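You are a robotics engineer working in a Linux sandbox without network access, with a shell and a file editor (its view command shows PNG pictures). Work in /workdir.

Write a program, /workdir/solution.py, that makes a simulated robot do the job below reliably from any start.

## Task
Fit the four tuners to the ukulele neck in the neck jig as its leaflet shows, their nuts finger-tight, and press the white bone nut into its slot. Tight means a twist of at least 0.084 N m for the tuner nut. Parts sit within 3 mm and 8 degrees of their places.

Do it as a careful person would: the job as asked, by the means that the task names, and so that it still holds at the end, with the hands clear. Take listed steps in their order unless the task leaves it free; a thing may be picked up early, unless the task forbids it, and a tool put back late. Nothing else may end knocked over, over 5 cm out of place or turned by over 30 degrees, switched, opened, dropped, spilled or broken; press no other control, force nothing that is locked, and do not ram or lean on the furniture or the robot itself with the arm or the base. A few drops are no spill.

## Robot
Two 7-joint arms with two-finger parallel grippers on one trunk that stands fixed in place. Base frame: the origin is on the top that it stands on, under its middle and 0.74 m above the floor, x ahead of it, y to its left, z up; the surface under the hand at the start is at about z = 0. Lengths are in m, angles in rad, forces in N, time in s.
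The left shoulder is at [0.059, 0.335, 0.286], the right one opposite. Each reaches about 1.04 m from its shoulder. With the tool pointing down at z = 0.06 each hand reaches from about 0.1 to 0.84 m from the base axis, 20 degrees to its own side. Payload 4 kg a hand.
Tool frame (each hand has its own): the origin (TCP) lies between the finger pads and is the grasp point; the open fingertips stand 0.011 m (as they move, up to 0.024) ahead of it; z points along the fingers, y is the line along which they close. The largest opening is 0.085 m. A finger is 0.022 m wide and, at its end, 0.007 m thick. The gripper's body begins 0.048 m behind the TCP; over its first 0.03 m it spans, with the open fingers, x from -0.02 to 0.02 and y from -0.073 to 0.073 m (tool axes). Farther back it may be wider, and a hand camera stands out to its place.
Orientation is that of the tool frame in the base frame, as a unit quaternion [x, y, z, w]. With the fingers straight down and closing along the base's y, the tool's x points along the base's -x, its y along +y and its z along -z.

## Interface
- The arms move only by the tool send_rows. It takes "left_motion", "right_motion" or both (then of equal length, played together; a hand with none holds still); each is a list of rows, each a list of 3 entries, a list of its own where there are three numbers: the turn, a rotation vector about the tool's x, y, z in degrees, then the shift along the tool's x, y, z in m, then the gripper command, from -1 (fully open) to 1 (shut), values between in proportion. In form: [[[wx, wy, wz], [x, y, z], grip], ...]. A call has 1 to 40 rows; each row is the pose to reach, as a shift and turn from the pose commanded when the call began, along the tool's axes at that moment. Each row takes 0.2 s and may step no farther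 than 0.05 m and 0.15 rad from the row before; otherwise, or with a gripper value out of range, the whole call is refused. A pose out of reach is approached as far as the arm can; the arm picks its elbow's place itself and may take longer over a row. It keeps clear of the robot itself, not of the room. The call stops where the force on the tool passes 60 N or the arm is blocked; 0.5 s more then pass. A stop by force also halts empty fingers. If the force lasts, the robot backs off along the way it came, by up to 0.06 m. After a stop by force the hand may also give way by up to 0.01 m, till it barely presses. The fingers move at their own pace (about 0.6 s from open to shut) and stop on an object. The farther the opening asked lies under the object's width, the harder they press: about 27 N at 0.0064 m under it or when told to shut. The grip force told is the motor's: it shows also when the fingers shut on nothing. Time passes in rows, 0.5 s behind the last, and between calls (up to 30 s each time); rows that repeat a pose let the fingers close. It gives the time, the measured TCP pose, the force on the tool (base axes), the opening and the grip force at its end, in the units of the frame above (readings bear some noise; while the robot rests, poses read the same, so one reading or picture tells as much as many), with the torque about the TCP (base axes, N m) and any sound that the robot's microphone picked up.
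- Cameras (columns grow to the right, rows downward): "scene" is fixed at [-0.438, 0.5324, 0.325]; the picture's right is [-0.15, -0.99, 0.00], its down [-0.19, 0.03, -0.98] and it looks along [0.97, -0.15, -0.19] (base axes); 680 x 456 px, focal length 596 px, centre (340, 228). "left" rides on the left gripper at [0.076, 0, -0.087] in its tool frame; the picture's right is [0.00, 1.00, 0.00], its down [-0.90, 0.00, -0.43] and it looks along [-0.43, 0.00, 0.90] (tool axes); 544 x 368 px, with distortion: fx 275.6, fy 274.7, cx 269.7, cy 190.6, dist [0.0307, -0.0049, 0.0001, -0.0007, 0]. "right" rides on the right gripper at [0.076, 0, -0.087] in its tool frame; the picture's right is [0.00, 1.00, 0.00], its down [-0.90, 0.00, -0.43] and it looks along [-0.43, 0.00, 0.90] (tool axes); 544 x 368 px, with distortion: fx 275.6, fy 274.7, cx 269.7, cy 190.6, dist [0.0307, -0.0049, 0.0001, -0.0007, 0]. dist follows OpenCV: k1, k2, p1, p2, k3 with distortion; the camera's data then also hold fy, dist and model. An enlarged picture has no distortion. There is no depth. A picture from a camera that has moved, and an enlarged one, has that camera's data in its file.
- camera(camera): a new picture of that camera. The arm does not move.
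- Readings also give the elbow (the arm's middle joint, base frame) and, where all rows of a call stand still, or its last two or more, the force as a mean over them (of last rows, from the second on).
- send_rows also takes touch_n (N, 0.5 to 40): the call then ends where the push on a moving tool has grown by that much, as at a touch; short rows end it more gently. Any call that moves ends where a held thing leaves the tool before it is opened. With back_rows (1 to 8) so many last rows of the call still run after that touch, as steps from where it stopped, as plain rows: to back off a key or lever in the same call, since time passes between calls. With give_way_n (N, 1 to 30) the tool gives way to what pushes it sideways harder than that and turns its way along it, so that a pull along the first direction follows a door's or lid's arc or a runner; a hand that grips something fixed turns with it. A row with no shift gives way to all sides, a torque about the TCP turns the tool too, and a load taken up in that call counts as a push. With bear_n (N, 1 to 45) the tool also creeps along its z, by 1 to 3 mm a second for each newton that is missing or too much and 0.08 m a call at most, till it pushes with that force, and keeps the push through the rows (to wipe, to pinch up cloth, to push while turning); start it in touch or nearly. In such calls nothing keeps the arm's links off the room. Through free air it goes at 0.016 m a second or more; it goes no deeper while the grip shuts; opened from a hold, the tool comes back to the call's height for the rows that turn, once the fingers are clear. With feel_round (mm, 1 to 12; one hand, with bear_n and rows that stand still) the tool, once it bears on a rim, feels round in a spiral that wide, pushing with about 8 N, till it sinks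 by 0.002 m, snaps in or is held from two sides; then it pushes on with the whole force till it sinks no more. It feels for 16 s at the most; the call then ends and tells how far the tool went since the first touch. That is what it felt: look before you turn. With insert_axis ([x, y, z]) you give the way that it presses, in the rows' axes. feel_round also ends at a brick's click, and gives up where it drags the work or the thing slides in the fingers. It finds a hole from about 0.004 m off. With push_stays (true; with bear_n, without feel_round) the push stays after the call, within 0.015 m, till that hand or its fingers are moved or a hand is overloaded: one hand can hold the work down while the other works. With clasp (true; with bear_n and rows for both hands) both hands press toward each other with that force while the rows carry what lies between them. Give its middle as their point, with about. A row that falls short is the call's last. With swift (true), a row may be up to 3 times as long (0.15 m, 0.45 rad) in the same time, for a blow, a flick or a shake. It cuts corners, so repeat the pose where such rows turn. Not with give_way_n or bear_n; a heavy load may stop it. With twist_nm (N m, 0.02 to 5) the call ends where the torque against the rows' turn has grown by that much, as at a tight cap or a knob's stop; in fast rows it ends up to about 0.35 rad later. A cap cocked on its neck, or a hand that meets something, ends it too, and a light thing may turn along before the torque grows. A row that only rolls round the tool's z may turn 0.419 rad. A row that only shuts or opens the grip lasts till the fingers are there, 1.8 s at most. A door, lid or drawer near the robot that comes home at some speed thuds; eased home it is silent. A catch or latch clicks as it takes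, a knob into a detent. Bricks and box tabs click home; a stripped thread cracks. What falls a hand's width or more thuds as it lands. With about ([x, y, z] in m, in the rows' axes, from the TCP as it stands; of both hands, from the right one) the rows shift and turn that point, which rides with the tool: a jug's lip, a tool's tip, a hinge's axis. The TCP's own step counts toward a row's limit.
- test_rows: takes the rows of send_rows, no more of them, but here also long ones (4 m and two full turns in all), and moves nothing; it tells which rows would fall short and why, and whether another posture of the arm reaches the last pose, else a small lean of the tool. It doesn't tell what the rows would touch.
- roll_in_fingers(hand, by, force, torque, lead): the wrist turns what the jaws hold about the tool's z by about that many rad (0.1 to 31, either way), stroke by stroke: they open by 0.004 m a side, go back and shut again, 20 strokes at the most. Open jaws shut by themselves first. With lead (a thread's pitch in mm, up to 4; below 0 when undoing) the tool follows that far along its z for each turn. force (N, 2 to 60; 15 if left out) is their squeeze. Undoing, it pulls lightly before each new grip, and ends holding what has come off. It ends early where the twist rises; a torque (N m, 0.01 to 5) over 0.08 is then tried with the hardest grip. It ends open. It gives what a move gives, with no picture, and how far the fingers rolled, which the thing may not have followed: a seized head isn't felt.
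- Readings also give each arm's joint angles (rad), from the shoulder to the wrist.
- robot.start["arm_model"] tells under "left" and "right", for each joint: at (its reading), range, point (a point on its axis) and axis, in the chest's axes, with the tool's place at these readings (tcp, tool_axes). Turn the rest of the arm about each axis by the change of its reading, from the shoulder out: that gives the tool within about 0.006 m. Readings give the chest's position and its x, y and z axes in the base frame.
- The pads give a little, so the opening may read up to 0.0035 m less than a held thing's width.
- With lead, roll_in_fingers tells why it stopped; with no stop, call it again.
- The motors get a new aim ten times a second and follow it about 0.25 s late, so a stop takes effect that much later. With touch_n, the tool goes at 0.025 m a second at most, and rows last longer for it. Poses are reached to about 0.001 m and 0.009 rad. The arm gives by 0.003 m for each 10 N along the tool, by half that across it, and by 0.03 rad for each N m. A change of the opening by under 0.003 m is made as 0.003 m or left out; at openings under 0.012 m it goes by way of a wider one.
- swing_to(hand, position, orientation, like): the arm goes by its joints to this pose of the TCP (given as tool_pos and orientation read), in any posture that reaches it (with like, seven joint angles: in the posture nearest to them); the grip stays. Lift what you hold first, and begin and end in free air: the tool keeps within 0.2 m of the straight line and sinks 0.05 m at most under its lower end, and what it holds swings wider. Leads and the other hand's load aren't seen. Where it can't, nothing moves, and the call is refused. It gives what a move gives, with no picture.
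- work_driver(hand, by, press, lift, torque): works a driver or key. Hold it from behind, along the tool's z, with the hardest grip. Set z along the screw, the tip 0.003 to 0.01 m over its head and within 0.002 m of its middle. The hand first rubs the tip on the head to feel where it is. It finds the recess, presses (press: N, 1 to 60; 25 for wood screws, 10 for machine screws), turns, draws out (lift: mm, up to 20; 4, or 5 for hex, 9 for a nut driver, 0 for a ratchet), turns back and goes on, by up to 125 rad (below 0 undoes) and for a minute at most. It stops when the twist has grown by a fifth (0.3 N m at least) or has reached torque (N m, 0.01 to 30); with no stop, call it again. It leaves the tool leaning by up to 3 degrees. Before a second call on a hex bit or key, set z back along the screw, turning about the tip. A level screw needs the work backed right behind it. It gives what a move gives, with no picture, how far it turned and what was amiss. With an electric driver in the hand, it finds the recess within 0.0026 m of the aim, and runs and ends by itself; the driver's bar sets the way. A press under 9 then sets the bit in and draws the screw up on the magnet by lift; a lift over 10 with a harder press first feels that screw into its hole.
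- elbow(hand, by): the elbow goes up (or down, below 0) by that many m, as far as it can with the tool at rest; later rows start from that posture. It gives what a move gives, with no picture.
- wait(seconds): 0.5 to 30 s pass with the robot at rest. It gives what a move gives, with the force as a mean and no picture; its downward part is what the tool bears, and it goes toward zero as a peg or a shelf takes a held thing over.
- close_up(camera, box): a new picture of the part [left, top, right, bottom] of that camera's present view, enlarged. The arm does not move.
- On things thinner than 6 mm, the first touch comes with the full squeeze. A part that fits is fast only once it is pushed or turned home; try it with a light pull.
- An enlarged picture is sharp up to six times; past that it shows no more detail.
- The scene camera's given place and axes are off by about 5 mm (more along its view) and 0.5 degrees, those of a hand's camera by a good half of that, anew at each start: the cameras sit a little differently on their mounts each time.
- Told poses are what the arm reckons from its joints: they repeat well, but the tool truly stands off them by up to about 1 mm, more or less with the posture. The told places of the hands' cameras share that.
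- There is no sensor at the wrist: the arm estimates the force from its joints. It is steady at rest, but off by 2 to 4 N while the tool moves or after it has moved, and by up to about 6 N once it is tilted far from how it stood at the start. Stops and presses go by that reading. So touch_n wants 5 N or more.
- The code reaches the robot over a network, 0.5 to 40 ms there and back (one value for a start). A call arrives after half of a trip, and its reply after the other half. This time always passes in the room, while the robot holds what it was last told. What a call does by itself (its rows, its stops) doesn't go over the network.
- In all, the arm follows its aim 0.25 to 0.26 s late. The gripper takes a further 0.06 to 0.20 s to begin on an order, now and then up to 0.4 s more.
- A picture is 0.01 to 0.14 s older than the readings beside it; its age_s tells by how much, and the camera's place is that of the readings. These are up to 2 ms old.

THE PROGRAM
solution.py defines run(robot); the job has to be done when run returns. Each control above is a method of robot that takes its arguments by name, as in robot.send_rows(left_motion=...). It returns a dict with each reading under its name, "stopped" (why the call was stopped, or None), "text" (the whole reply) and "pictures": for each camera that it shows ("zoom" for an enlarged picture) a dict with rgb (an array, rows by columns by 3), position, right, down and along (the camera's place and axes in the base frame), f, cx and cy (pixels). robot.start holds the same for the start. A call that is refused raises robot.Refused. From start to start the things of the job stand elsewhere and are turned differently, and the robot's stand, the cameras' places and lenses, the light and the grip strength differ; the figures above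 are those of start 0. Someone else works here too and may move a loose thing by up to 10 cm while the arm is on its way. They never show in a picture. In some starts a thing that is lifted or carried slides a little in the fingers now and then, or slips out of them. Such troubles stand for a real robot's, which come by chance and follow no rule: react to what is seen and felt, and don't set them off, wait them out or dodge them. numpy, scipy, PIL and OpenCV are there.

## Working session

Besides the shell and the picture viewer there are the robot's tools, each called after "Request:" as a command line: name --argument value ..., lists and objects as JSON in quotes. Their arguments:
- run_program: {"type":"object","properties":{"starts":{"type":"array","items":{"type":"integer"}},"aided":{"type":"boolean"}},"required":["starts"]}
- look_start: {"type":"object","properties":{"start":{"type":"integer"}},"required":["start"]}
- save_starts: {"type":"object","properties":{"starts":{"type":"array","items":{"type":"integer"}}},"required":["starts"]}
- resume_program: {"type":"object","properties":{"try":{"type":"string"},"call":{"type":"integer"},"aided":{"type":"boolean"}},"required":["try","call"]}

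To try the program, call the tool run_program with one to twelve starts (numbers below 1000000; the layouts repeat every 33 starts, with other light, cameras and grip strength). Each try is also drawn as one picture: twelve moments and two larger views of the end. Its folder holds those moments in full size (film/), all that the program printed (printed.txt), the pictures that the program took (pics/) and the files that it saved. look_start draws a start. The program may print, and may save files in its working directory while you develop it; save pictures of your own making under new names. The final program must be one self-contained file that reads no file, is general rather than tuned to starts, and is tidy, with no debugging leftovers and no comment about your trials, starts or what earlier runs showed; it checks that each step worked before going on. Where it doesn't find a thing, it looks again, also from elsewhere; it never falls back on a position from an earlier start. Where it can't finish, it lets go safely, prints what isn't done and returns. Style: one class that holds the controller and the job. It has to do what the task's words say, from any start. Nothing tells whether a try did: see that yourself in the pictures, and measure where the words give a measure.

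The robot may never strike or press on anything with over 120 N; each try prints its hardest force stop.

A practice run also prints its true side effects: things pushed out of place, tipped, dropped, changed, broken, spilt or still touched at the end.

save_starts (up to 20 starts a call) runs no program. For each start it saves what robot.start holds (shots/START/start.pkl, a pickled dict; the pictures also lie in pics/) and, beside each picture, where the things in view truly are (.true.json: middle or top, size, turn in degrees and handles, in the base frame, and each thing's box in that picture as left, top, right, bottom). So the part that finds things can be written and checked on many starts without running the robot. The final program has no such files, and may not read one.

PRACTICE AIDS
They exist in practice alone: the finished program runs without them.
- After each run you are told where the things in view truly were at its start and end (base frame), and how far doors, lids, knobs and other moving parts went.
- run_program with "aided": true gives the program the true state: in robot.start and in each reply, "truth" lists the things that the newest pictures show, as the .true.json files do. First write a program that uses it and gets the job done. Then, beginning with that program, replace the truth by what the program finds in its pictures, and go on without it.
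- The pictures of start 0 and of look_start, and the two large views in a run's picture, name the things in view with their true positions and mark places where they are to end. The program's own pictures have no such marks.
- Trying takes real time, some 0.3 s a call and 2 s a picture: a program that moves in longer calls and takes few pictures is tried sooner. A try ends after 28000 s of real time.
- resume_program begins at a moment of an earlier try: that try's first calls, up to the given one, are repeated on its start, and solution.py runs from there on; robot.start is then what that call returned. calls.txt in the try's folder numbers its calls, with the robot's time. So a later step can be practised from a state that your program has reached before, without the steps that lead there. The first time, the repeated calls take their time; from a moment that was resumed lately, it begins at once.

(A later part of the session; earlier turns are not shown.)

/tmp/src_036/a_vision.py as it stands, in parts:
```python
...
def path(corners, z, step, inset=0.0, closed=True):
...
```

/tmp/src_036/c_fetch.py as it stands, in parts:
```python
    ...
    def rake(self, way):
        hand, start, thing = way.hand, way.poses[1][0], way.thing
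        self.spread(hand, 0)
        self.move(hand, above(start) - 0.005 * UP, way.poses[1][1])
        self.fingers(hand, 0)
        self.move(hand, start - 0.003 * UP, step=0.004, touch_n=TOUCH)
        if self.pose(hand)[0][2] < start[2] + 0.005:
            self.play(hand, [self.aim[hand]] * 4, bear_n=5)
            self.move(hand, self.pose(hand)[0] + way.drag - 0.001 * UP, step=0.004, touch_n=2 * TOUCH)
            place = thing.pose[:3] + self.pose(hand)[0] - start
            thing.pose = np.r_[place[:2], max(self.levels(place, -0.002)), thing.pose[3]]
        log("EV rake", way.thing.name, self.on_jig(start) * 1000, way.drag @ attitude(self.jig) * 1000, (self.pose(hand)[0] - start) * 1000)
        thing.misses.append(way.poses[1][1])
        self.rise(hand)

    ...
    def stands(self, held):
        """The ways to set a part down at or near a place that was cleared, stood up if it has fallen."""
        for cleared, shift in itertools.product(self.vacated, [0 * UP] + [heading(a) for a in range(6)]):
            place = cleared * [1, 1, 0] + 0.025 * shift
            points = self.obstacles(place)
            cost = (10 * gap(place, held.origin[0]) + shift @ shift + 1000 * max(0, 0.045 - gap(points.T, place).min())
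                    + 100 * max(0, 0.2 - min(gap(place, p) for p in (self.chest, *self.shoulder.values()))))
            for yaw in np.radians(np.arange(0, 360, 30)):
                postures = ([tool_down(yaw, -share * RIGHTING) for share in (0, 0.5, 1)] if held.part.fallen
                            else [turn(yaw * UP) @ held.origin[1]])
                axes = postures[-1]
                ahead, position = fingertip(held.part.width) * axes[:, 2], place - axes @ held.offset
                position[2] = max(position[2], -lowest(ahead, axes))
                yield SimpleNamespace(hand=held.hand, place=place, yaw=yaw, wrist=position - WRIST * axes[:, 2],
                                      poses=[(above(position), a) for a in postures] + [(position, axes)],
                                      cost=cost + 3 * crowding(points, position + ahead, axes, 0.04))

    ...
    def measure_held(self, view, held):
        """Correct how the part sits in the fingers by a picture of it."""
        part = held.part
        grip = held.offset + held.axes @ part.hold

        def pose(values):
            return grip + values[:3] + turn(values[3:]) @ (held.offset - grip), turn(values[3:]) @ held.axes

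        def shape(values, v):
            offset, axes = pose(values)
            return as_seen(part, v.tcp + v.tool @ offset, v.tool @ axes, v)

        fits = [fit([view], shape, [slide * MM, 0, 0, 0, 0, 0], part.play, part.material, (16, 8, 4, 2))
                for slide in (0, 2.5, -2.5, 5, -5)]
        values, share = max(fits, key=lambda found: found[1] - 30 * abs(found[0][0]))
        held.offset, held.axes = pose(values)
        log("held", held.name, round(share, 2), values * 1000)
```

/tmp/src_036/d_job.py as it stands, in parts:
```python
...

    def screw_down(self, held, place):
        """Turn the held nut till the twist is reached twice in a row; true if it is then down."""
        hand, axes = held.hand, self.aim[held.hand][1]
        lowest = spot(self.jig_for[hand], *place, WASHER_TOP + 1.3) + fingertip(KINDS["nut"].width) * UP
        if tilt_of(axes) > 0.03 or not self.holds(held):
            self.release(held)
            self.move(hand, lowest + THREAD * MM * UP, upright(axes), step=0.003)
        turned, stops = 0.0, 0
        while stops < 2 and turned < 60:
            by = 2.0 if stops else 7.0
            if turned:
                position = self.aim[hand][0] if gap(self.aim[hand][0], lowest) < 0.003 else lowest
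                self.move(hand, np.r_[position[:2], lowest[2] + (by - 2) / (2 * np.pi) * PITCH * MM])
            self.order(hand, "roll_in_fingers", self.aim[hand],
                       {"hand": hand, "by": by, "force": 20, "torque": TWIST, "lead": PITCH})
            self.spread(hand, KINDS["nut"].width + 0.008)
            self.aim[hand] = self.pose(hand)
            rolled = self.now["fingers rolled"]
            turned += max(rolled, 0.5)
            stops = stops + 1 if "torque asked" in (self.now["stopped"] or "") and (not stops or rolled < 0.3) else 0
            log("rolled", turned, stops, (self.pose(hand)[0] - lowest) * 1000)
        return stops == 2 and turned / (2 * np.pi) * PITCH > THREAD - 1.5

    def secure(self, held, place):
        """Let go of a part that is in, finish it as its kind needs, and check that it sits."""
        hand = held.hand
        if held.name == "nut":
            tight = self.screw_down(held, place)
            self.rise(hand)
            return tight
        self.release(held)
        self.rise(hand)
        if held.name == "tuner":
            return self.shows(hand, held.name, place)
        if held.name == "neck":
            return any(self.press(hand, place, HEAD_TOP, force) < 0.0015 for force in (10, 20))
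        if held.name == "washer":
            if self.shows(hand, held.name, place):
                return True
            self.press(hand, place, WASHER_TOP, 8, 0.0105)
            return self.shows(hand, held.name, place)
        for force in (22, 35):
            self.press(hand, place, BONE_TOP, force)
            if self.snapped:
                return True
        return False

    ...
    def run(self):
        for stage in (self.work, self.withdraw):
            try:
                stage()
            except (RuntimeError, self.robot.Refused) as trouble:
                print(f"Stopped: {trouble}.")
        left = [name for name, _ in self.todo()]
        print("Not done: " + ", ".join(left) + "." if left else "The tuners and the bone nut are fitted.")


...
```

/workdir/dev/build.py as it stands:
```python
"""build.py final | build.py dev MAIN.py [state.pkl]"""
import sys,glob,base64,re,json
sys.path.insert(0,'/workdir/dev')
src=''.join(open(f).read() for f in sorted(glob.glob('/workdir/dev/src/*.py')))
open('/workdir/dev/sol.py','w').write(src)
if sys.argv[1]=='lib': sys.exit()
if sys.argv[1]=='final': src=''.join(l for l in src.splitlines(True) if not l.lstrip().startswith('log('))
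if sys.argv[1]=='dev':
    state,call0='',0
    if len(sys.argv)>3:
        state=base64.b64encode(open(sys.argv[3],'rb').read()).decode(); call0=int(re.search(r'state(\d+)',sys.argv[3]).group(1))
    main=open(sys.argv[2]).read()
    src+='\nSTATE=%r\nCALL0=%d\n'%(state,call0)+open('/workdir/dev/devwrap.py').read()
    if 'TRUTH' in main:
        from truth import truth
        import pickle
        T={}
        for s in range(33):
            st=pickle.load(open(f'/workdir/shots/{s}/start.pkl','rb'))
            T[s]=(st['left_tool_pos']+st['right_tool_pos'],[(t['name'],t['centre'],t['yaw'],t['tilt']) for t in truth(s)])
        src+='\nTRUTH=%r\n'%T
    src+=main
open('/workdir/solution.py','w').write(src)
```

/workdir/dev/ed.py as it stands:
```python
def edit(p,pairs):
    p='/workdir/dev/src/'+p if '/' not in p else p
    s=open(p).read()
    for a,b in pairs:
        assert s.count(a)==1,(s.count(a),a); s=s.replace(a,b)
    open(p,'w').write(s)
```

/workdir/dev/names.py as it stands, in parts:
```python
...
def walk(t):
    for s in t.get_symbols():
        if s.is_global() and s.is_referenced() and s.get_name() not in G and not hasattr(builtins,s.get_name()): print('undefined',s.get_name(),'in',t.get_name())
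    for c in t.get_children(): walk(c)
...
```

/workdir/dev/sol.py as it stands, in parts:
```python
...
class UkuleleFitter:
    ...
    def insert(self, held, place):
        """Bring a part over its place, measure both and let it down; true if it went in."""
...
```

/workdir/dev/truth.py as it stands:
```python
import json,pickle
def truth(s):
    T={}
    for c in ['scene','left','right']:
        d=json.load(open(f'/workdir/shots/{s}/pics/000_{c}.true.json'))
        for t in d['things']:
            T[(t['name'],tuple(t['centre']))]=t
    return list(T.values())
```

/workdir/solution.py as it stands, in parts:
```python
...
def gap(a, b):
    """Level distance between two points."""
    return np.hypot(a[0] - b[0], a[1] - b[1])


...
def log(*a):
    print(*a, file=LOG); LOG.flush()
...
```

Request:
run_program --starts '[36,41,44,45,46,51,54,59]' --aided true

```text
start 36: the program ran to its end; ended at 1439 s after 816 calls; force stops 0; side effects: none; picture: runs/036_start36/film.png
truly, at the start (base frame, m): ukulele neck middle [0.734, 0.398, 0.011], turned -134.0 degrees; ukulele tuner middle [0.59, 0.139, 0.021], turned -126.0 degrees; brass tuner washer middle [0.538, 0.256, 0.015], turned -136.0 degrees; ukulele tuner middle [0.341, 0.151, 0.021], turned -122.0 degrees; brass tuner washer middle [0.513, 0.225, 0.015], turned -138.0 degrees; ukulele tuner middle [0.469, 0.279, 0.021], turned -90.0 degrees; brass tuner washer middle [0.481, 0.198, 0.015], turned -135.0 degrees; ukulele tuner middle [0.583, 0.224, 0.021], turned 165.0 degrees; brass tuner washer middle [0.448, 0.175, 0.015], turned -132.0 degrees; tuner nut middle [0.427, 0.558, 0.003], turned 13.0 degrees; tuner nut middle [0.438, 0.475, 0.003], turned -98.0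 degrees; tuner nut middle [0.297, 0.343, 0.003], turned 72.0 degrees; tuner nut middle [0.395, 0.085, 0.003], turned -61.0 degrees; white bone nut middle [0.479, 0.118, 0.005], turned 13.0 degrees; maple spacer middle [0.291, 0.062, 0.016], turned -135.0 degrees; cream slug coil middle [0.307, -0.011, 0.006], turned -135.0 degrees
truly, at the end (base frame, m): ukulele neck middle [0.66, 0.489, 0.034], turned -135.0 degrees; ukulele tuner middle [0.568, 0.443, 0.033], turned 45.0 degrees; brass tuner washer middle [0.542, 0.4, 0.037], turned -123.0 degrees; ukulele tuner middle [0.534, 0.409, 0.033], turned 45.0 degrees; brass tuner washer middle [0.604, 0.406, 0.037], turned -75.0 degrees; ukulele tuner middle [0.613, 0.397, 0.033], turned -135.0 degrees; brass tuner washer middle [0.576, 0.434, 0.037], turned 23.0 degrees; ukulele tuner middle [0.579, 0.363, 0.033], turned -135.0 degrees; brass tuner washer middle [0.57, 0.372, 0.037], turned -88.0 degrees; tuner nut middle [0.542, 0.4, 0.048], turned -22.0 degrees; tuner nut middle [0.571, 0.372, 0.048], turned -91.0 degrees; tuner nut middle [0.576, 0.434, 0.048], turned 102.0 degrees; tuner nut middle [0.605, 0.406, 0.048], turned -82.0 degrees; white bone nut middle [0.626, 0.454, 0.045], turned 45.0 degrees; pickup leaflet middle [0.374, -0.233, 0.133], turned -135.0 degrees
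The tuners and the bone nut are fitted.

start 41: the program ran to its end; ended at 665 s after 358 calls; force stops 0; side effects: none; picture: runs/036_start41/film.png
truly, at the start (base frame, m): ukulele neck middle [0.828, 0.493, 0.011], turned -128.0 degrees; ukulele tuner middle [0.471, 0.411, 0.021], turned -109.0 degrees; brass tuner washer middle [0.576, 0.288, 0.015], turned -132.0 degrees; ukulele tuner middle [0.59, 0.097, 0.021], turned -52.0 degrees; brass tuner washer middle [0.541, 0.265, 0.015], turned -140.0 degrees; ukulele tuner middle [0.414, 0.241, 0.021], turned -139.0 degrees; brass tuner washer middle [0.518, 0.234, 0.015], turned -134.0 degrees; ukulele tuner middle [0.426, 0.518, 0.021], turned -169.0 degrees; brass tuner washer middle [0.488, 0.205, 0.015], turned -135.0 degrees; tuner nut middle [0.466, 0.276, 0.003], turned -46.0 degrees; tuner nut middle [0.681, 0.297, 0.003], turned 34.0 degrees; tuner nut middle [0.587, 0.225, 0.003], turned -113.0 degrees; tuner nut middle [0.409, 0.373, 0.003], turned 105.0 degrees; white bone nut middle [0.498, 0.136, 0.005], turned -98.0 degrees; maple spacer middle [0.327, 0.098, 0.016], turned -135.0 degrees; cream slug coil middle [0.343, 0.025, 0.006], turned -135.0 degrees
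truly, at the end (base frame, m): ukulele neck middle [0.695, 0.525, 0.034], turned -134.0 degrees; ukulele tuner middle [0.569, 0.444, 0.033], turned 45.0 degrees; brass tuner washer middle [0.606, 0.407, 0.037], turned -111.0 degrees; ukulele tuner middle [0.603, 0.478, 0.033], turned 45.0 degrees; brass tuner washer middle [0.577, 0.436, 0.037], turned -110.0 degrees; ukulele tuner middle [0.648, 0.433, 0.033], turned -135.0 degrees; brass tuner washer middle [0.612, 0.469, 0.037], turned 78.0 degrees; ukulele tuner middle [0.614, 0.398, 0.033], turned -136.0 degrees; brass tuner washer middle [0.64, 0.441, 0.037], turned -84.0 degrees; tuner nut middle [0.612, 0.469, 0.048], turned 44.0 degrees; tuner nut middle [0.64, 0.441, 0.048], turned -79.0 degrees; tuner nut middle [0.578, 0.435, 0.048], turned 162.0 degrees; tuner nut middle [0.606, 0.407, 0.048], turned 39.0 degrees; white bone nut middle [0.661, 0.49, 0.045], turned -135.0 degrees; pickup leaflet middle [0.409, -0.197, 0.133], turned -135.0 degrees
The tuners and the bone nut are fitted.

start 44: the program ran to its end; ended at 876 s after 473 calls; force stops 0; side effects: none; picture: runs/036_start44/film.png
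truly, at the start (base frame, m): ukulele neck middle [0.453, 0.292, 0.011], turned -88.0 degrees; ukulele tuner middle [0.187, -0.183, 0.021], turned -107.0 degrees; brass tuner washer middle [0.406, -0.042, 0.015], turned -89.0 degrees; ukulele tuner middle [0.124, -0.208, 0.021], turned 148.0 degrees; brass tuner washer middle [0.4, -0.08, 0.015], turned -90.0 degrees; ukulele tuner middle [0.314, -0.134, 0.021], turned -134.0 degrees; brass tuner washer middle [0.4, -0.12, 0.015], turned -90.0 degrees; ukulele tuner middle [0.47, -0.012, 0.021], turned 105.0 degrees; brass tuner washer middle [0.4, -0.16, 0.015], turned -90.0 degrees; tuner nut middle [0.269, -0.198, 0.003], turned 130.0 degrees; tuner nut middle [0.38, -0.227, 0.003], turned 6.0 degrees; tuner nut middle [0.181, 0.056, 0.003], turned 74.0 degrees; tuner nut middle [0.482, 0.061, 0.003], turned 134.0 degrees; white bone nut middle [0.191, 0.209, 0.005], turned -22.0 degrees; tuner leaflet middle [0.618, 0.052, 0.133], turned -92.0 degrees; maple spacer middle [0.362, -0.35, 0.016], turned -90.0 degrees
truly, at the end (base frame, m): ukulele neck middle [0.319, 0.213, 0.034], turned -90.0 degrees; ukulele tuner middle [0.352, 0.115, 0.033], turned -90.0 degrees; brass tuner washer middle [0.34, 0.067, 0.037], turned -75.0 degrees; ukulele tuner middle [0.352, 0.067, 0.033], turned -90.0 degrees; brass tuner washer middle [0.3, 0.067, 0.037], turned -116.0 degrees; ukulele tuner middle [0.288, 0.066, 0.033], turned 90.0 degrees; brass tuner washer middle [0.34, 0.115, 0.037], turned -32.0 degrees; ukulele tuner middle [0.288, 0.114, 0.033], turned 90.0 degrees; brass tuner washer middle [0.3, 0.115, 0.037], turned -4.0 degrees; tuner nut middle [0.3, 0.114, 0.048], turned -132.0 degrees; tuner nut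 middle [0.3, 0.066, 0.048], turned 89.0 degrees; tuner nut middle [0.34, 0.067, 0.048], turned -155.0 degrees; tuner nut middle [0.34, 0.115, 0.048], turned 28.0 degrees; white bone nut middle [0.32, 0.164, 0.045], turned -90.0 degrees
The tuners and the bone nut are fitted.

start 45: the program ran to its end; ended at 715 s after 399 calls; force stops 0; side effects: none; picture: runs/036_start45/film.png
truly, at the start (base frame, m): ukulele neck middle [0.395, 0.2, 0.011], turned -80.0 degrees; ukulele tuner middle [0.264, -0.141, 0.021], turned 33.0 degrees; brass tuner washer middle [0.35, -0.09, 0.015], turned -90.0 degrees; ukulele tuner middle [0.061, -0.138, 0.021], turned 85.0 degrees; brass tuner washer middle [0.355, -0.132, 0.015], turned -91.0 degrees; ukulele tuner middle [0.283, -0.291, 0.021], turned -51.0 degrees; brass tuner washer middle [0.35, -0.17, 0.015], turned -90.0 degrees; ukulele tuner middle [0.24, -0.218, 0.021], turned -158.0 degrees; brass tuner washer middle [0.357, -0.221, 0.007], turned -89.0 degrees; tuner nut middle [0.402, -0.058, 0.003], turned -68.0 degrees; tuner nut middle [0.04, -0.177, 0.003], turned -173.0 degrees; tuner nut middle [0.508, -0.219, 0.003], turned -21.0 degrees; tuner nut middle [0.111, -0.173, 0.003], turned 99.0 degrees; white bone nut middle [0.136, 0.02, 0.005], turned -18.0 degrees; tuner leaflet middle [0.579, 0.06, 0.133], turned -90.0 degrees; maple spacer middle [0.312, -0.4, 0.016], turned -90.0 degrees
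truly, at the end (base frame, m): ukulele neck middle [0.27, 0.162, 0.034], turned -90.0 degrees; ukulele tuner middle [0.302, 0.064, 0.033], turned -90.0 degrees; brass tuner washer middle [0.29, 0.016, 0.037], turned -70.0 degrees; ukulele tuner middle [0.238, 0.016, 0.033], turned 90.0 degrees; brass tuner washer middle [0.251, 0.064, 0.037], turned 118.0 degrees; ukulele tuner middle [0.302, 0.016, 0.033], turned -91.0 degrees; brass tuner washer middle [0.25, 0.016, 0.037], turned -103.0 degrees; ukulele tuner middle [0.238, 0.064, 0.033], turned 90.0 degrees; brass tuner washer middle [0.29, 0.064, 0.037], turned 21.0 degrees; tuner nut middle [0.29, 0.064, 0.048], turned -19.0 degrees; tuner nut middle [0.25, 0.016, 0.048], turned 31.0 degrees; tuner nut middle [0.25, 0.065, 0.048], turned 154.0 degrees; tuner nut middle [0.29, 0.016, 0.048], turned -143.0 degrees; white bone nut middle [0.27, 0.113, 0.045], turned -90.0 degrees
The tuners and the bone nut are fitted.

start 46: the program ran to its end; ended at 741 s after 395 calls; force stops 0; side effects: none; picture: runs/036_start46/film.png
truly, at the start (base frame, m): ukulele neck middle [0.737, 0.394, 0.011], turned -136.0 degrees; ukulele tuner middle [0.57, 0.556, 0.021], turned 18.0 degrees; brass tuner washer middle [0.539, 0.251, 0.015], turned -133.0 degrees; ukulele tuner middle [0.345, 0.181, 0.021], turned 32.0 degrees; brass tuner washer middle [0.509, 0.226, 0.015], turned -135.0 degrees; ukulele tuner middle [0.443, 0.095, 0.021], turned -47.0 degrees; brass tuner washer middle [0.481, 0.198, 0.015], turned -135.0 degrees; ukulele tuner middle [0.289, 0.484, 0.021], turned 53.0 degrees; brass tuner washer middle [0.453, 0.17, 0.015], turned -135.0 degrees; tuner nut middle [0.462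, 0.266, 0.003], turned 98.0 degrees; tuner nut middle [0.643, 0.585, 0.003], turned 66.0 degrees; tuner nut middle [0.531, 0.29, 0.003], turned 158.0 degrees; tuner nut middle [0.328, 0.351, 0.003], turned -123.0 degrees; white bone nut middle [0.505, 0.322, 0.005], turned -17.0 degrees; maple spacer middle [0.291, 0.062, 0.016], turned -135.0 degrees; bar magnet middle [0.262, 0.092, 0.016], turned -135.0 degrees
truly, at the end (base frame, m): ukulele neck middle [0.661, 0.488, 0.034], turned -135.0 degrees; ukulele tuner middle [0.613, 0.397, 0.033], turned -135.0 degrees; brass tuner washer middle [0.571, 0.371, 0.037], turned -108.0 degrees; ukulele tuner middle [0.534, 0.409, 0.033], turned 44.0 degrees; brass tuner washer middle [0.542, 0.4, 0.037], turned -106.0 degrees; ukulele tuner middle [0.579, 0.363, 0.033], turned -135.0 degrees; brass tuner washer middle [0.605, 0.406, 0.037], turned -124.0 degrees; ukulele tuner middle [0.568, 0.442, 0.033], turned 45.0 degrees; brass tuner washer middle [0.576, 0.433, 0.037], turned -37.0 degrees; tuner nut middle [0.605, 0.406, 0.048], turned 37.0 degrees; tuner nut middle [0.576, 0.434, 0.048], turned 41.0 degrees; tuner nut middle [0.542, 0.4, 0.048], turned 38.0 degrees; tuner nut middle [0.571, 0.372, 0.048], turned -25.0 degrees; white bone nut middle [0.626, 0.453, 0.045], turned -135.0 degrees; pickup leaflet middle [0.374, -0.233, 0.133], turned -135.0 degrees
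The tuners and the bone nut are fitted.

start 51: the program ran to its end; ended at 813 s after 408 calls; force stops 0; side effects: none; picture: runs/036_start51/film.png
truly, at the start (base frame, m): ukulele neck middle [0.435, 0.196, 0.011], turned -89.0 degrees; ukulele tuner middle [0.286, -0.284, 0.021], turned -76.0 degrees; brass tuner washer middle [0.4, -0.04, 0.015], turned -90.0 degrees; ukulele tuner middle [0.576, -0.191, 0.021], turned 130.0 degrees; brass tuner washer middle [0.4, -0.08, 0.015], turned -90.0 degrees; ukulele tuner middle [0.053, -0.13, 0.021], turned 13.0 degrees; brass tuner washer middle [0.394, -0.119, 0.015], turned -96.0 degrees; ukulele tuner middle [0.433, -0.218, 0.021], turned -133.0 degrees; brass tuner washer middle [0.4, -0.16, 0.015], turned -90.0 degrees; tuner nut middle [0.341, -0.117, 0.003], turned -123.0 degrees; tuner nut middle [0.291, -0.18, 0.003], turned 96.0 degrees; tuner nut middle [0.477, -0.057, 0.003], turned 96.0 degrees; tuner nut middle [0.219, 0.095, 0.003], turned 103.0 degrees; white bone nut middle [0.258, -0.028, 0.005], turned -154.0 degrees; tuner leaflet middle [0.609, 0.192, 0.133], turned -88.0 degrees; maple spacer middle [0.362, -0.35, 0.016], turned -90.0 degrees
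truly, at the end (base frame, m): ukulele neck middle [0.32, 0.213, 0.034], turned -89.0 degrees; ukulele tuner middle [0.352, 0.066, 0.033], turned -90.0 degrees; brass tuner washer middle [0.3, 0.114, 0.037], turned -68.0 degrees; ukulele tuner middle [0.288, 0.114, 0.033], turned 90.0 degrees; brass tuner washer middle [0.301, 0.067, 0.037], turned -44.0 degrees; ukulele tuner middle [0.352, 0.114, 0.033], turned -90.0 degrees; brass tuner washer middle [0.34, 0.066, 0.037], turned -80.0 degrees; ukulele tuner middle [0.288, 0.067, 0.033], turned 90.0 degrees; brass tuner washer middle [0.34, 0.114, 0.037], turned -73.0 degrees; tuner nut middle [0.3, 0.114, 0.048], turned 152.0 degrees; tuner nut middle [0.34, 0.114, 0.048], turned 28.0 degrees; tuner nut middle [0.3, 0.066, 0.048], turned -35.0 degrees; tuner nut middle [0.34, 0.066, 0.048], turned -155.0 degrees; white bone nut middle [0.32, 0.164, 0.045], turned -89.0 degrees; tuner leaflet middle [0.609, 0.192, 0.133], turned -88.0 degrees
The tuners and the bone nut are fitted.

start 54: the program ran to its end; ended at 1037 s after 519 calls; force stops 0; side effects: none; picture: runs/036_start54/film.png
truly, at the start (base frame, m): ukulele neck middle [0.441, 0.122, 0.011], turned -89.0 degrees; ukulele tuner middle [0.285, -0.329, 0.021], turned -172.0 degrees; brass tuner washer middle [0.399, -0.128, 0.007], turned -85.0 degrees; ukulele tuner middle [0.258, -0.159, 0.021], turned 135.0 degrees; brass tuner washer middle [0.394, -0.18, 0.015], turned -92.0 degrees; ukulele tuner middle [0.328, -0.241, 0.021], turned -145.0 degrees; brass tuner washer middle [0.4, -0.22, 0.015], turned -90.0 degrees; brass tuner washer middle [0.396, -0.259, 0.015], turned -76.0 degrees; tuner nut middle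 [0.509, 0.028, 0.003], turned -118.0 degrees; tuner nut middle [0.341, -0.296, 0.003], turned -48.0 degrees; tuner nut middle [0.58, -0.244, 0.003], turned -78.0 degrees; tuner nut middle [0.175, -0.185, 0.003], turned 11.0 degrees; white bone nut middle [0.481, -0.293, 0.005], turned -66.0 degrees; tuner leaflet middle [0.629, 0.01, 0.133], turned -90.0 degrees; maple spacer middle [0.362, -0.45, 0.016], turned -90.0 degrees; cream slug coil middle [0.425, -0.49, 0.006], turned -90.0 degrees
truly, at the end (base frame, m): ukulele neck middle [0.321, 0.111, 0.034], turned -90.0 degrees; ukulele tuner middle [0.352, 0.014, 0.033], turned -90.0 degrees; brass tuner washer middle [0.34, -0.034, 0.037], turned -62.0 degrees; ukulele tuner middle [0.352, -0.034, 0.033], turned -90.0 degrees; brass tuner washer middle [0.3, 0.014, 0.037], turned -89.0 degrees; ukulele tuner middle [0.288, -0.034, 0.033], turned 90.0 degrees; brass tuner washer middle [0.341, 0.014, 0.037], turned -93.0 degrees; ukulele tuner middle [0.288, 0.014, 0.033], turned 90.0 degrees; brass tuner washer middle [0.3, -0.035, 0.037], turned -48.0 degrees; tuner nut middle [0.34, 0.014, 0.048], turned -18.0 degrees; tuner nut middle [0.34, -0.034, 0.048], turned -163.0 degrees; tuner nut middle [0.3, 0.014, 0.048], turned -35.0 degrees; tuner nut middle [0.3, -0.034, 0.048], turned 33.0 degrees; white bone nut middle [0.32, 0.062, 0.045], turned 90.0 degrees; pickup base plate middle [0.341, -0.613, 0.024], turned -90.0 degrees
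The tuners and the bone nut are fitted.

start 59: the program ran to its end; ended at 1526 s after 545 calls; force stops 0; side effects: none; picture: runs/036_start59/film.png
truly, at the start (base frame, m): ukulele neck middle [0.444, 0.18, 0.011], turned -86.0 degrees; ukulele tuner middle [0.14, -0.167, 0.021], turned -24.0 degrees; brass tuner washer middle [0.4, -0.14, 0.015], turned -90.0 degrees; ukulele tuner middle [0.199, -0.239, 0.021], turned -99.0 degrees; brass tuner washer middle [0.402, -0.18, 0.015], turned -85.0 degrees; ukulele tuner middle [0.233, -0.36, 0.021], turned -167.0 degrees; brass tuner washer middle [0.4, -0.22, 0.015], turned -90.0 degrees; ukulele tuner middle [0.276, -0.221, 0.021], turned 2.0 degrees; brass tuner washer middle [0.402, -0.259, 0.015], turned -79.0 degrees; tuner nut middle [0.494, -0.259, 0.003], turned 3.0 degrees; tuner nut middle [0.24, 0.048, 0.003], turned -10.0 degrees; tuner nut middle [0.176, -0.048, 0.003], turned 106.0 degrees; tuner nut middle [0.312, -0.2, 0.003], turned -29.0 degrees; white bone nut middle [0.296, -0.129, 0.005], turned 178.0 degrees; tuner leaflet middle [0.622, 0.016, 0.133], turned -88.0 degrees; pickup leaflet middle [0.629, -0.6, 0.133], turned -90.0 degrees
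truly, at the end (base frame, m): ukulele neck middle [0.319, 0.113, 0.034], turned -90.0 degrees; ukulele tuner middle [0.352, -0.034, 0.033], turned -90.0 degrees; brass tuner washer middle [0.34, -0.033, 0.037], turned -104.0 degrees; ukulele tuner middle [0.288, -0.034, 0.033], turned 90.0 degrees; brass tuner washer middle [0.3, -0.034, 0.037], turned -52.0 degrees; ukulele tuner middle [0.288, 0.014, 0.033], turned 90.0 degrees; brass tuner washer middle [0.341, 0.014, 0.037], turned 165.0 degrees; ukulele tuner middle [0.352, 0.014, 0.033], turned -90.0 degrees; brass tuner washer middle [0.386, -0.174, 0.013], turned 2.0 degrees; tuner nut middle [0.494, -0.259, 0.003], turned 3.0 degrees; tuner nut middle [0.24, 0.048, 0.003], turned -10.0 degrees; tuner nut middle [0.176, -0.048, 0.003], turned 106.0 degrees; tuner nut middle [0.312, -0.2, 0.003], turned -29.0 degrees; white bone nut middle [0.296, -0.129, 0.005], turned 178.0 degrees; pickup base plate middle [0.341, -0.613, 0.024], turned -90.0 degrees
Stopped: dev time limit.
Not done: washer, nut, nut, nut, nut, bone nut.
```

```bash
cd /workdir; python3 dev/dr.py runs/036_start* | cut -c1-420
```

```text
===== runs/036_start36
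drop neck hover 95 0 86: |117w P#123(z14) G |139w P#144(z14) G 
drop washer lift -210 -80 61: P#163(z14) G 
drop washer path -68 -12 92: R#178 |178w P#183(z6) P#191(z6) MISS P#202(z14) G |218w P#226(z0) G 
drop washer path -37 -14 92: R#245 |245w P#250(z36) G |268w P#274(z6) P#282(z6) MISS P#296(z6) P#302(z6) MISS P#317(z6) P#325(z6) MISS P#343(z6) P#351(z6) MISS P#366(z6) MISS P#377(z6) MISS P#392(z6) MISS P#401(z6) MISS P#415(z6) P#421(z6) MISS P#438(z6) P#446(z6) MISS P#462(z6) P#468(z6) MISS P#488(z6) MISS P#501(z6) MISS P#512(z6) P#520(z6) MISS P#529(z6) MISS P#543(z6) P#551(z6) <rake washer [-190 -78 31] [-0 40 0
drop nut path -24 -20 92: |737n P#740(z0) G 
drop nut path 1 178 92: R#751 |751n P#754(z0) G |765n P#768(z0) G |779n P#782(z0) G |793b P#796(z-0) G  
===== runs/036_start41
drop neck hover 89 0 89: |119w P#126(z14) P#132(z14) G 
drop washer hover -24 -20 101: |151w P#156(z14) G |172w P#178(z14) G 
drop washer path -154 -66 92: R#193 |193w LLLP#207(z14) G 
drop washer hover 24 -20 101: |226w P#231(z6) G |248n P#251(z0) G 
drop nut path -192 -15 92: R#262 |262n P#265(z0) G 
drop nut lift -190 -16 52: P#278(z0) G |289n P#293(z0) G |304n P#307(z0) G |318n P#321(z0) G |332b P#336(z-0) G  
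===== runs/036_start44
drop neck hover 95 0 87: |122w P#129(z14) P#135(z14) G 
drop washer path -24 -20 92: |151w P#156(z14) G |172w P#177(z14) G |193w P#198(z14) G 
drop washer path -46 -5 92: R#213 |213w P#219(z36) lost#224 MISS P#235(z36) G 
drop washer lift -47 -4 92: P#256(z36) lost#261 MISS P#273(z36) P#281(z36) G lost#292 R#295 |295w P#300(z36) MISS P#318(z36) MISS P#334(z36) P#342(z36) G |360n P#363(z0) G 
drop nut path -24 -20 92: |374n P#377(z0) G 
drop nut path -264 -44 92: R#388 |388n P#391(z0) G |402n P#405(z0) G |416n P#423(z0) G |434b P#438(z-0) G 
drop bone nut path 119 131 92: R#449 |449b P#452(z-0) G  
===== runs/036_start45
drop neck hover 96 0 87: |119w P#126(z14) P#132(z14) G 
drop washer path -24 -20 92: |148w P#153(z14) G 
drop washer lift -172 -85 81: P#172(z14) G 
drop washer hover -24 20 101: |191w P#196(z6) P#202(z6) lost#210 MISS P#219(z6) P#228(z6) MISS P#242(z6) G |260w P#267(z6) G |284n P#287(z0) G 
drop nut lift -98 -131 53: P#303(z0) G |314n P#317(z0) G 
drop nut path -66 65 92: R#328 |328n P#331(z0) G |342n P#345(z0) G |356n P#363(z0) G |375b P#378(z-0) G  
===== runs/036_start46
drop neck hover 95 0 87: |119w P#126(z14) P#132(z14) G 
drop washer hover -24 -20 101: |151w P#156(z14) G 
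drop washer hover -24 20 101: |175w P#180(z14) G 
drop washer path -177 -64 92: R#195 |195w LLLP#209(z14) G |225w P#230(z0) MISS P#247(z0) P#255(z0) G |271n P#274NO R#276 P#279(z0) G 
drop nut path -152 -18 92: R#290 |290n P#293(z0) MISS P#301(z0) G 
drop nut lift -136 -19 54: P#314(z0) G |325n P#328NO R#330 P#333(z0) G |344n P#347(z0) G |358n P#361(z0) G |372b P#376(z-0) G 
drop bone nut path 73 0 92:  
===== runs/036_start51
drop neck hover 95 0 87: |137w P#143(z14) P#149(z14) G 
drop washer path -74 -49 93: R#164 |164w LLLP#178(z14) G 
drop washer lift -250 -81 73: P#197(z14) G 
drop washer hover -24 -20 102: |216w P#221(z14) G |237w P#243(z14) G |259w P#264(z6 t0.9) P#272(z6 t0.9) G short#284 short#291 |297n P#302(z0) G |313n P#316(z0) G 
drop nut lift -207 -22 57: P#329(z0) MISS P#337(z0) G 
drop nut hover -24 19 105: |351n P#354NO R#356 P#359(z0) G |370n P#373(z0) G |384b P#387(z-0) G  
===== runs/036_start54
drop neck hover 95 0 86: |120w P#127(z6) P#133(z6) G 
drop washer path -76 -54 92: R#150 |150w P#155(z12) G |173w P#178(z14) G 
drop washer lift -170 -74 83: P#197(z6) P#206(z6) MISS P#221(z14) G |237w P#242(z6) P#250(z6) <rake washer [-194 -61 31] [-0 40 0] [-40 -0 -3]> P#264NO R#267 P#272(z14) G |288w P#296(z3 t0.4) P#302(z4 t0.4) G |320n P#325(z0) G |336n P#342(z0) G |353n P#357(z0) G |368n P#375(z0) MISS P#383(z0) MISS P#393(z0) MISS P#401(z0) MISS P#411(z0) G 
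drop nut lift -236 -260 51: P#428(z0) G |440b P#443(z-0) G 
drop bone nut path -159 -104 92: R#454 |454b P#457(z-0 fallen) G 
drop bone nut lift -143 -30 52: P#470(z-0 fallen) G RIGHT(1) move P#482(z-0 fallen) P#486(z-0 fallen) G RIGHT(0) f P#500(z-0) G  
===== runs/036_start59
drop neck hover 95 0 87: |127w P#134(z14) P#140(z14) G |156w P#161(z14) G |177w P#182(z14) G 
drop washer lift -210 -80 82: P#201(z8 t0.3) P#207(z6) MISS P#226NO R#229 LLLLP#246(z14) G 
drop washer path -168 -63 92: R#261 |261w LLLP#275(z6) MISS P#288(z6) lost#295 MISS P#302(z6) P#310(z6) <rake washer [-234 -83 31] [ -0 -40 0] [39 -0 -2]> P#322(z0) P#328(z0) G 
drop washer hover 19 -7 106: R#349 |349w LP#357(z36) G |375w LLLLLP#395NO R#398 LLLLLLLLLLLLLLLLLLLLLLLLLLLLLLP#493(z6 t0.8) P#499NO <rake washer [-155 -68 35] [ 0 40 0] [0 0 9]> P#509NO R#512 LLLLLLLLLL 
```

```bash
cd /workdir; awk '/^#349 /{p=1} p' runs/036_start59/log.txt | grep -E "^known|LOOKED|pinpoint|^washer|EV" | sed -E 's/(nu|bo|tu|ne):[^ ]* ?//g' | cut -c1-150 | uniq -c | head -30; ls runs/036_start59 | grep -E "v0(39[0-9]|49[0-9]|50[0-9]|51[0-2])" | tr '\n' ' '; python3 dev/util.py 4 0.55 runs/036_start59/v0349_* runs/036_start59/v0393_* runs/036_start59/v0395_* runs/036_start59/v0398_* runs/036_start59/v049[1379]_* runs/036_start59/v050[79]_* runs/036_start59/v0512_*
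```

```text
      1 LOOKED ROUND 
      1 known wa:0.97(0.324,0.010,36)
      1 #355 picture v0355_pinpoint_washer
      1 #357 picture v0357_pinpoint_washer
      1 washer 0.88 [ 0.3241  0.0097  0.037  -0.      0.1029 -0.0416]
      1 pinpoint washer True [0.3236 0.0096 0.036  0.    ] [ 0.3243  0.0097  0.036  -0.      0.     -0.    ] 
      4 known 
      1 known wa:1.00(0.386,-0.176,6)
      1 #393 picture v0393_pinpoint_washer
      1 #395 picture v0395_pinpoint_washer
      1 pinpoint washer False [ 0.3858 -0.1759  0.006   0.    ] [ 0.3858 -0.1759  0.006   0.    ] 
      1 LOOKED ROUND 
      9 known 
      1 known wa:1.00(0.385,-0.178,0)
     19 known 
      1 known wa:1.00(0.388,-0.175,12)
      1 #491 picture v0491_pinpoint_washer
      1 #493 picture v0493_pinpoint_washer
      1 washer 0.5 [ 0.3886 -0.1765  0.0038  0.      0.7366 -0.1624]
      1 pinpoint washer True [ 0.3877 -0.1745  0.012   0.    ] [ 0.3881 -0.1758  0.0055  0.      0.7366 -0.1624] 
      1 #497 picture v0497_pinpoint_washer
      1 #499 picture v0499_pinpoint_washer
      1 washer 0.46 [ 0.3857 -0.1766  0.0035 -0.      0.7008  0.0288]
      1 pinpoint washer False [ 0.3881 -0.1758  0.0055  0.      0.7366 -0.1624] [ 0.3881 -0.1758  0.0055  0.      0.7366 -0.1624] 
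      1 EV rake washer [-155.9825  -68.4023   35.6959] [ 0. 40.  0.] [0.4708 0.1583 9.0231]
      1 #507 picture v0507_pinpoint_washer
      1 #509 picture v0509_pinpoint_washer
      1 washer 0.45 [ 0.3859 -0.1712  0.0063  0.     -0.7216 -0.0508]
      1 pinpoint washer False [ 0.3881 -0.1758  0.0055  0.      0.7366 -0.1624] [ 0.3881 -0.1758  0.0055  0.      0.7366 -0.1624] 
      1 LOOKED ROUND 
v0390_look_further.pkl v0393_pinpoint_washer.pkl v0395_pinpoint_washer.pkl v0398_look_round.pkl v0491_pinpoint_washer.pkl v0493_pinpoint_washer.pkl v0497_pinpoint_washer.pkl v0499_pinpoint_washer.pkl v0507_pinpoint_washer.pkl v0509_pinpoint_washer.pkl v0512_look_round.pkl 
```

View /workdir/dev/m.png

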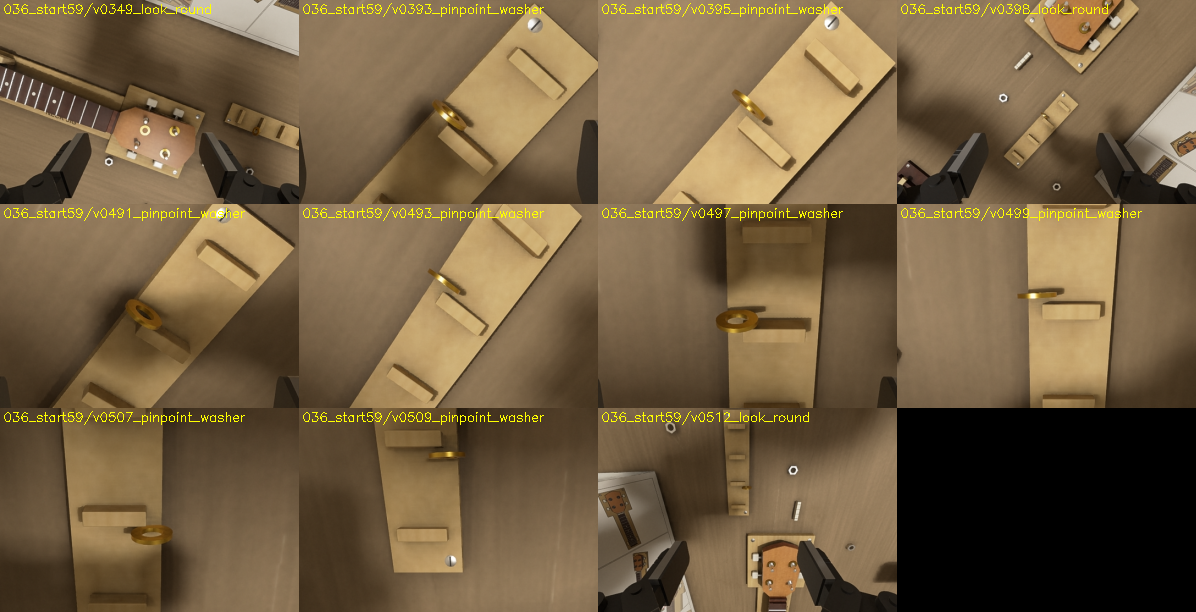

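```bash
cd /workdir; cat > /tmp/e.py <<'EOF'
import sys; sys.path.insert(0,'/workdir/dev')
from ed import edit
edit('c_fetch.py',[("if self.pose(hand)[0][2] < start[2] + 0.005:","if self.pose(hand)[0][2] < start[2] + 0.012:")])
EOF
python3 /tmp/e.py; sed -n '400,$p' dev/src/a_vision.py; cat dev/build.py; grep -l -i "crack" runs/*/log.txt | head; cat runs/033*/log.txt | grep -o -i "sound[^/]*" | sort | uniq -c | sort -rn | head -8 | cut -c1-150
```

```text
    return np.median(shade(np.linspace(-1, 1, 9)).min(1) / shade([-2, 2]).min(1)) < 0.86


def bone_lies(view, part, pose):
    """How a bone nut really lies, told by its grooves, as (part, pose)."""
    if part.ready:
        return part if grooved(view, pose, 0, 10) else UPSIDE_DOWN, pose
    flipped = np.r_[spot(pose, 10, 0, 0), pose[3] + np.pi]
    facing, averted = (pose, flipped) if (view.eye - pose[:3]) @ heading(pose[3]) > 0 else (flipped, pose)
    return part, facing if grooved(view, facing, 10, 3) else averted


def edge_points(view, edges, material, reach):
    """Where the picture's edge lies across each outline point, and how clear it is."""
    pixels = project(view, edges[:, :3])
    along = project(view, edges[:, :3] + 1e-4 * edges[:, 3:]) - pixels
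    along /= np.linalg.norm(along, axis=1, keepdims=True) + 1e-12
    outward = along[:, ::-1] * [-1, 1]
    offsets = np.arange(-reach - 3, reach + 3.1, 0.5)
    profile = 0
    for k in range(-2, 3):
        at = ((pixels + k * along)[:, None] + outward[:, None] * offsets[:, None]).astype(np.float32)
        profile = profile + cv2.remap(view.rgb, at[..., 0], at[..., 1], cv2.INTER_LINEAR,
                                      borderMode=cv2.BORDER_REPLICATE) / 5
    shades = (profile / (profile.mean(1, keepdims=True) + 10)) @ material.reshape(3, -1)
    fall = -2 * ndimage.gaussian_filter1d(shades, 1.8, axis=1, order=1)[:, 5:-5].min(-1)
    rows, peak = np.arange(len(edges)), np.argmax(fall[:, 1:-1], 1) + 1
    a, b, c = (fall[rows, peak + k] for k in (-1, 0, 1))
    offset = offsets[peak + 5] + 0.25 * np.clip((a - c) / np.minimum(a - 2 * b + c, -1e-9), -2, 2)
    clear = np.clip((b - 0.008) / 0.025, 0, 1) * (b >= a) * (b >= c)
    return pixels + outward * offset[:, None], outward, clear * visible(view, edges[:, :3])


def fit(views, shape, guess, spread, material, reaches=(6, 3, 2), start=None):
    """Refine guess till shape(values, view) lies on the edges of the pictures.

    Gives the values and the share of the visible outline that has an edge.
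    """
    guess, spread = np.array(guess, float), np.array(spread, float)
    values = guess if start is None else start
    for reach in reaches:
        found = [edge_points(v, shape(values, v), material, reach) for v in views]
        clear = np.concatenate([f[2] for f in found])

        def misses(trial):
            return np.concatenate([np.sum((project(v, shape(trial, v)[:, :3]) - at) * outward, 1)
                                   for v, (at, outward, _) in zip(views, found)])

        miss = misses(values)
        jacobian = np.stack([(misses(values + 0.001 * d) - miss) * 1000 for d in np.diag(spread)], 1)
        step = np.zeros(len(values))
        for k in range(8):
            weight = clear / (1 + ((miss + jacobian @ step) / max(0.6, reach / 1.5 ** k)) ** 2)
            step = -np.linalg.solve(jacobian.T @ (jacobian * weight[:, None]) + np.eye(len(step)),
                                    jacobian.T @ (weight * miss) + (values - guess) / spread)
        values = values + step * spread
    shown = sum(visible(v, shape(values, v)[:, :3]).sum() for v in views)
    near = np.abs(miss + jacobian @ step) < 1.5
    return values, np.sum(clear * near) / max(shown, 0.3 * len(clear))


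def fit_pose(views, outline, guess, spread, material, reaches=(6, 3, 2)):
    return fit(views, lambda pose, _: placed(outline, pose), guess, spread, material, reaches)


def as_seen(part, position, axes, view):
    """A part's outline, taken down its side where that faces the camera."""
    edges = carried(part.in_hand, position, axes)
    facing = np.sum(np.cross(edges[:, 3:], axes[:, 2]) * (view.eye - edges[:, :3]), 1) > 0
    return edges - np.outer(facing, np.r_[part.side * axes[:, 2], 0, 0, 0])


def find_washer(views, near):
    """A washer's height and tilt from two pictures, and the share of its outline that they show."""
    def shape(values, view):
        # The arm may stand a little off its told pose in the second picture.
        position = values[:3] + np.r_[values[6:], 0] * (view is views[1])
        return as_seen(KINDS["washer"], position, attitude(values), view)

    fits, step = [], 0.0006
    for tilt in [(0, 0)] + [0.8 * heading(a)[:2] for a in np.radians(np.arange(0, 360, 45))]:
        found = []
        for z in near[2] + np.arange(-12, 13, 3) * MM:
            pose = np.r_[unproject(views[0], project(views[0], near[:3]), z), 0, tilt]
            scores = sum(matches(view, [shape(np.r_[pose, 0, 0], view)], BRASS_OR_GLARE,
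                                 pose, 0.014, step) for view in views)
            found += peaks(scores, [pose], step)
        fits.append(fit(views, shape, np.r_[max(found, key=lambda f: f[0])[1], 0, 0],
                        [0.002, 0.002, 0.004, 1e-6, 0.3, 0.3, 0.0005, 0.0005], BRASS_OR_GLARE, (6, 4, 3, 2)))
    values, share = max(fits, key=lambda f: f[1])
    return values[:6], share


def finger_edges(width):
    """The edges of the fingertips that their camera sees against the jig, in the tool's frame."""
    inner, tip = width / 2 / MM, fingertip(width) / MM - 0.4
    right = np.vstack([path([(9.7, inner + 1), (9.7, inner + 5.5)], tip, 0.4, closed=False),
                       path([(-4.7, inner), (7.7, inner)], tip, 0.6, closed=False)])
    return np.vstack([right, right * [1, -1, 1, -1, 1, -1]])


def fit_mount(views, seen, told):
    """The camera's mount and the jig's pose that explain pictures of the plate and the fingers.

    seen holds the plate's pose in each view, as that view's camera was placed so far.
    The arm may stand a little off its told pose in each of them.
    """
    def mount(values):
        return told[0] + values[:3], turn(values[3:6]) @ told[1]

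    def shape(values, view):
        offset, axes = mount(values)
        eye, off = view.tcp + view.tool @ offset, values[11:].reshape(-1, 3)[[v is view for v in views]][0]
        plate = placed(PLATE, values[6:10] + np.r_[off, 0]) - np.r_[eye, 0, 0, 0]
        # Halfway along their rays the fingers' edges look the same and aren't hidden by the fingers.
        fingers = (carried(finger_edges(values[10]), view.tcp, view.tool) - np.r_[eye, 0, 0, 0]) / 2
        # A camera off its place sees the same as one on it would of a moved scene.
        return carried(np.vstack([plate, fingers]), view.eye, view.axes @ (view.tool @ axes).T)

    def misses(values):
        pixels = [project(v, shape(values, v)[:len(PLATE):6, :3]) - project(v, placed(PLATE, pose)[::6, :3])
                  for v, pose in zip(views, seen)]
        return np.r_[np.ravel(pixels), (values - guess) / spread]

    guess = np.r_[np.zeros(6), np.mean(seen, 0) * [1, 1, 0, 1], views[0].width, np.zeros(3 * len(views))]
    spread = np.r_[[0.004] * 3, [0.008] * 3, 0.02, 0.02, 0.0007, 0.1, 0.001, [0.0004] * 3 * len(views)]
    start = optimize.least_squares(misses, guess, x_scale=spread).x
    values, share = fit(views, shape, guess, spread, PLY, (10, 6, 3, 2), start)
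    return mount(values), values[6:10], share
"""build.py final | build.py dev MAIN.py [state.pkl]"""
import sys,glob,base64,re,json
sys.path.insert(0,'/workdir/dev')
src=''.join(open(f).read() for f in sorted(glob.glob('/workdir/dev/src/*.py')))
open('/workdir/dev/sol.py','w').write(src)
if sys.argv[1]=='lib': sys.exit()
if sys.argv[1]=='final': src=''.join(l for l in src.splitlines(True) if not l.lstrip().startswith('log('))
if sys.argv[1]=='dev':
    state,call0='',0
    if len(sys.argv)>3:
        state=base64.b64encode(open(sys.argv[3],'rb').read()).decode(); call0=int(re.search(r'state(\d+)',sys.argv[3]).group(1))
    main=open(sys.argv[2]).read()
    src+='\nSTATE=%r\nCALL0=%d\n'%(state,call0)+open('/workdir/dev/devwrap.py').read()
    if 'TRUTH' in main:
        from truth import truth
        import pickle
        T={}
        for s in range(33):
            st=pickle.load(open(f'/workdir/shots/{s}/start.pkl','rb'))
            T[s]=(st['left_tool_pos']+st['right_tool_pos'],[(t['name'],t['centre'],t['yaw'],t['tilt']) for t in truth(s)])
        src+='\nTRUTH=%r\n'%T
    src+=main
open('/workdir/solution.py','w').write(src)
```

```bash
cd /workdir; python3 - <<'EOF'
import sys,re; sys.path.insert(0,'/workdir/dev')
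from ed import edit
s=open('dev/src/d_job.py').read()
a=s.index('    def screw_down'); b=s.index('    def secure')
s=s[:a]+re.sub(r'\blowest\b','bottom',s[a:b])+s[b:]
open('dev/src/d_job.py','w').write(s)
edit('d_job.py',[("except (RuntimeError, self.robot.Refused) as trouble:","except Exception as trouble:")])
edit('c_fetch.py',[("""            cost = (10 * gap(place, held.origin[0]) + shift @ shift + 1000 * max(0, 0.045 - gap(points.T, place).min())
""","""            cost = (10 * gap(place, held.origin[0]) + shift @ shift
                    + 1000 * (0.045 - gap(points.T, place).min(initial=0.045))
""")])
EOF
python3 dev/build.py final; python3 -m py_compile solution.py; wc -l solution.py; grep -n "log(" solution.py | grep -v np.log; awk 'length>120' solution.py | wc -l
python3 - <<'EOF'
import ast,re,builtins
src=open('/workdir/solution.py').read(); t=ast.parse(src)
names=[n.id for n in ast.walk(t) if isinstance(n,ast.Name) and isinstance(n.ctx,ast.Load)]+[n.attr for n in ast.walk(t) if isinstance(n,ast.Attribute)]
top=[n.name for n in ast.walk(t) if isinstance(n,ast.FunctionDef)]+[x.id for n in t.body if isinstance(n,ast.Assign) for x in n.targets if isinstance(x,ast.Name)]
print('unused',[n for n in top if n not in names])
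for f in ast.walk(t):
    if isinstance(f,ast.FunctionDef):
        st={n.id for n in ast.walk(f) if isinstance(n,ast.Name) and isinstance(n.ctx,ast.Store)}|{a.arg for a in f.args.args}
        ld={n.id for n in ast.walk(f) if isinstance(n,ast.Name) and isinstance(n.ctx,ast.Load)}
        if st-ld-{'_','self'}: print(f.name,st-ld-{'_','self'})
stored={n.id for n in ast.walk(t) if isinstance(n,ast.Name) and isinstance(n.ctx,ast.Store)}|{a.arg for n in ast.walk(t) if isinstance(n,(ast.FunctionDef,ast.Lambda)) for a in n.args.args+[x for x in (n.args.vararg,n.args.kwarg) if x]}|set(top)|set(dir(builtins))
print('undefined',{n.id for n in ast.walk(t) if isinstance(n,ast.Name)}-stored)
EOF
cp solution.py /tmp/final_037.py; cp -r dev/src /tmp/src_037
```

```text
1608 solution.py
0
unused ['__init__']
measure_held {'share'}
undefined {'itertools', 'SimpleNamespace', 'np', 'trouble', 'Rotation', 'optimize', 'cv2', 'UkuleleFitter', 'ndimage'}
```

```bash
cd /workdir; cat > /tmp/e.py <<'EOF'
import sys; sys.path.insert(0,'/workdir/dev')
from ed import edit
edit('c_fetch.py',[("""        values, share = max(fits, key=lambda found: found[1] - 30 * abs(found[0][0]))
        held.offset, held.axes = pose(values)
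        log("held", held.name, round(share, 2), values * 1000)
""","""        values = max(fits, key=lambda found: found[1] - 30 * abs(found[0][0]))[0]
        held.offset, held.axes = pose(values)
        log("held", held.name, round(max(f[1] for f in fits), 2), values * 1000)
""")])
EOF
python3 /tmp/e.py; python3 dev/build.py final; python3 -m py_compile solution.py; cp solution.py /tmp/final_037.py; rm -rf /tmp/src_037; cp -r dev/src /tmp/src_037; md5sum solution.py
```

```text
89e424c6a2b667c8616b413bf2589bbd  solution.py
```

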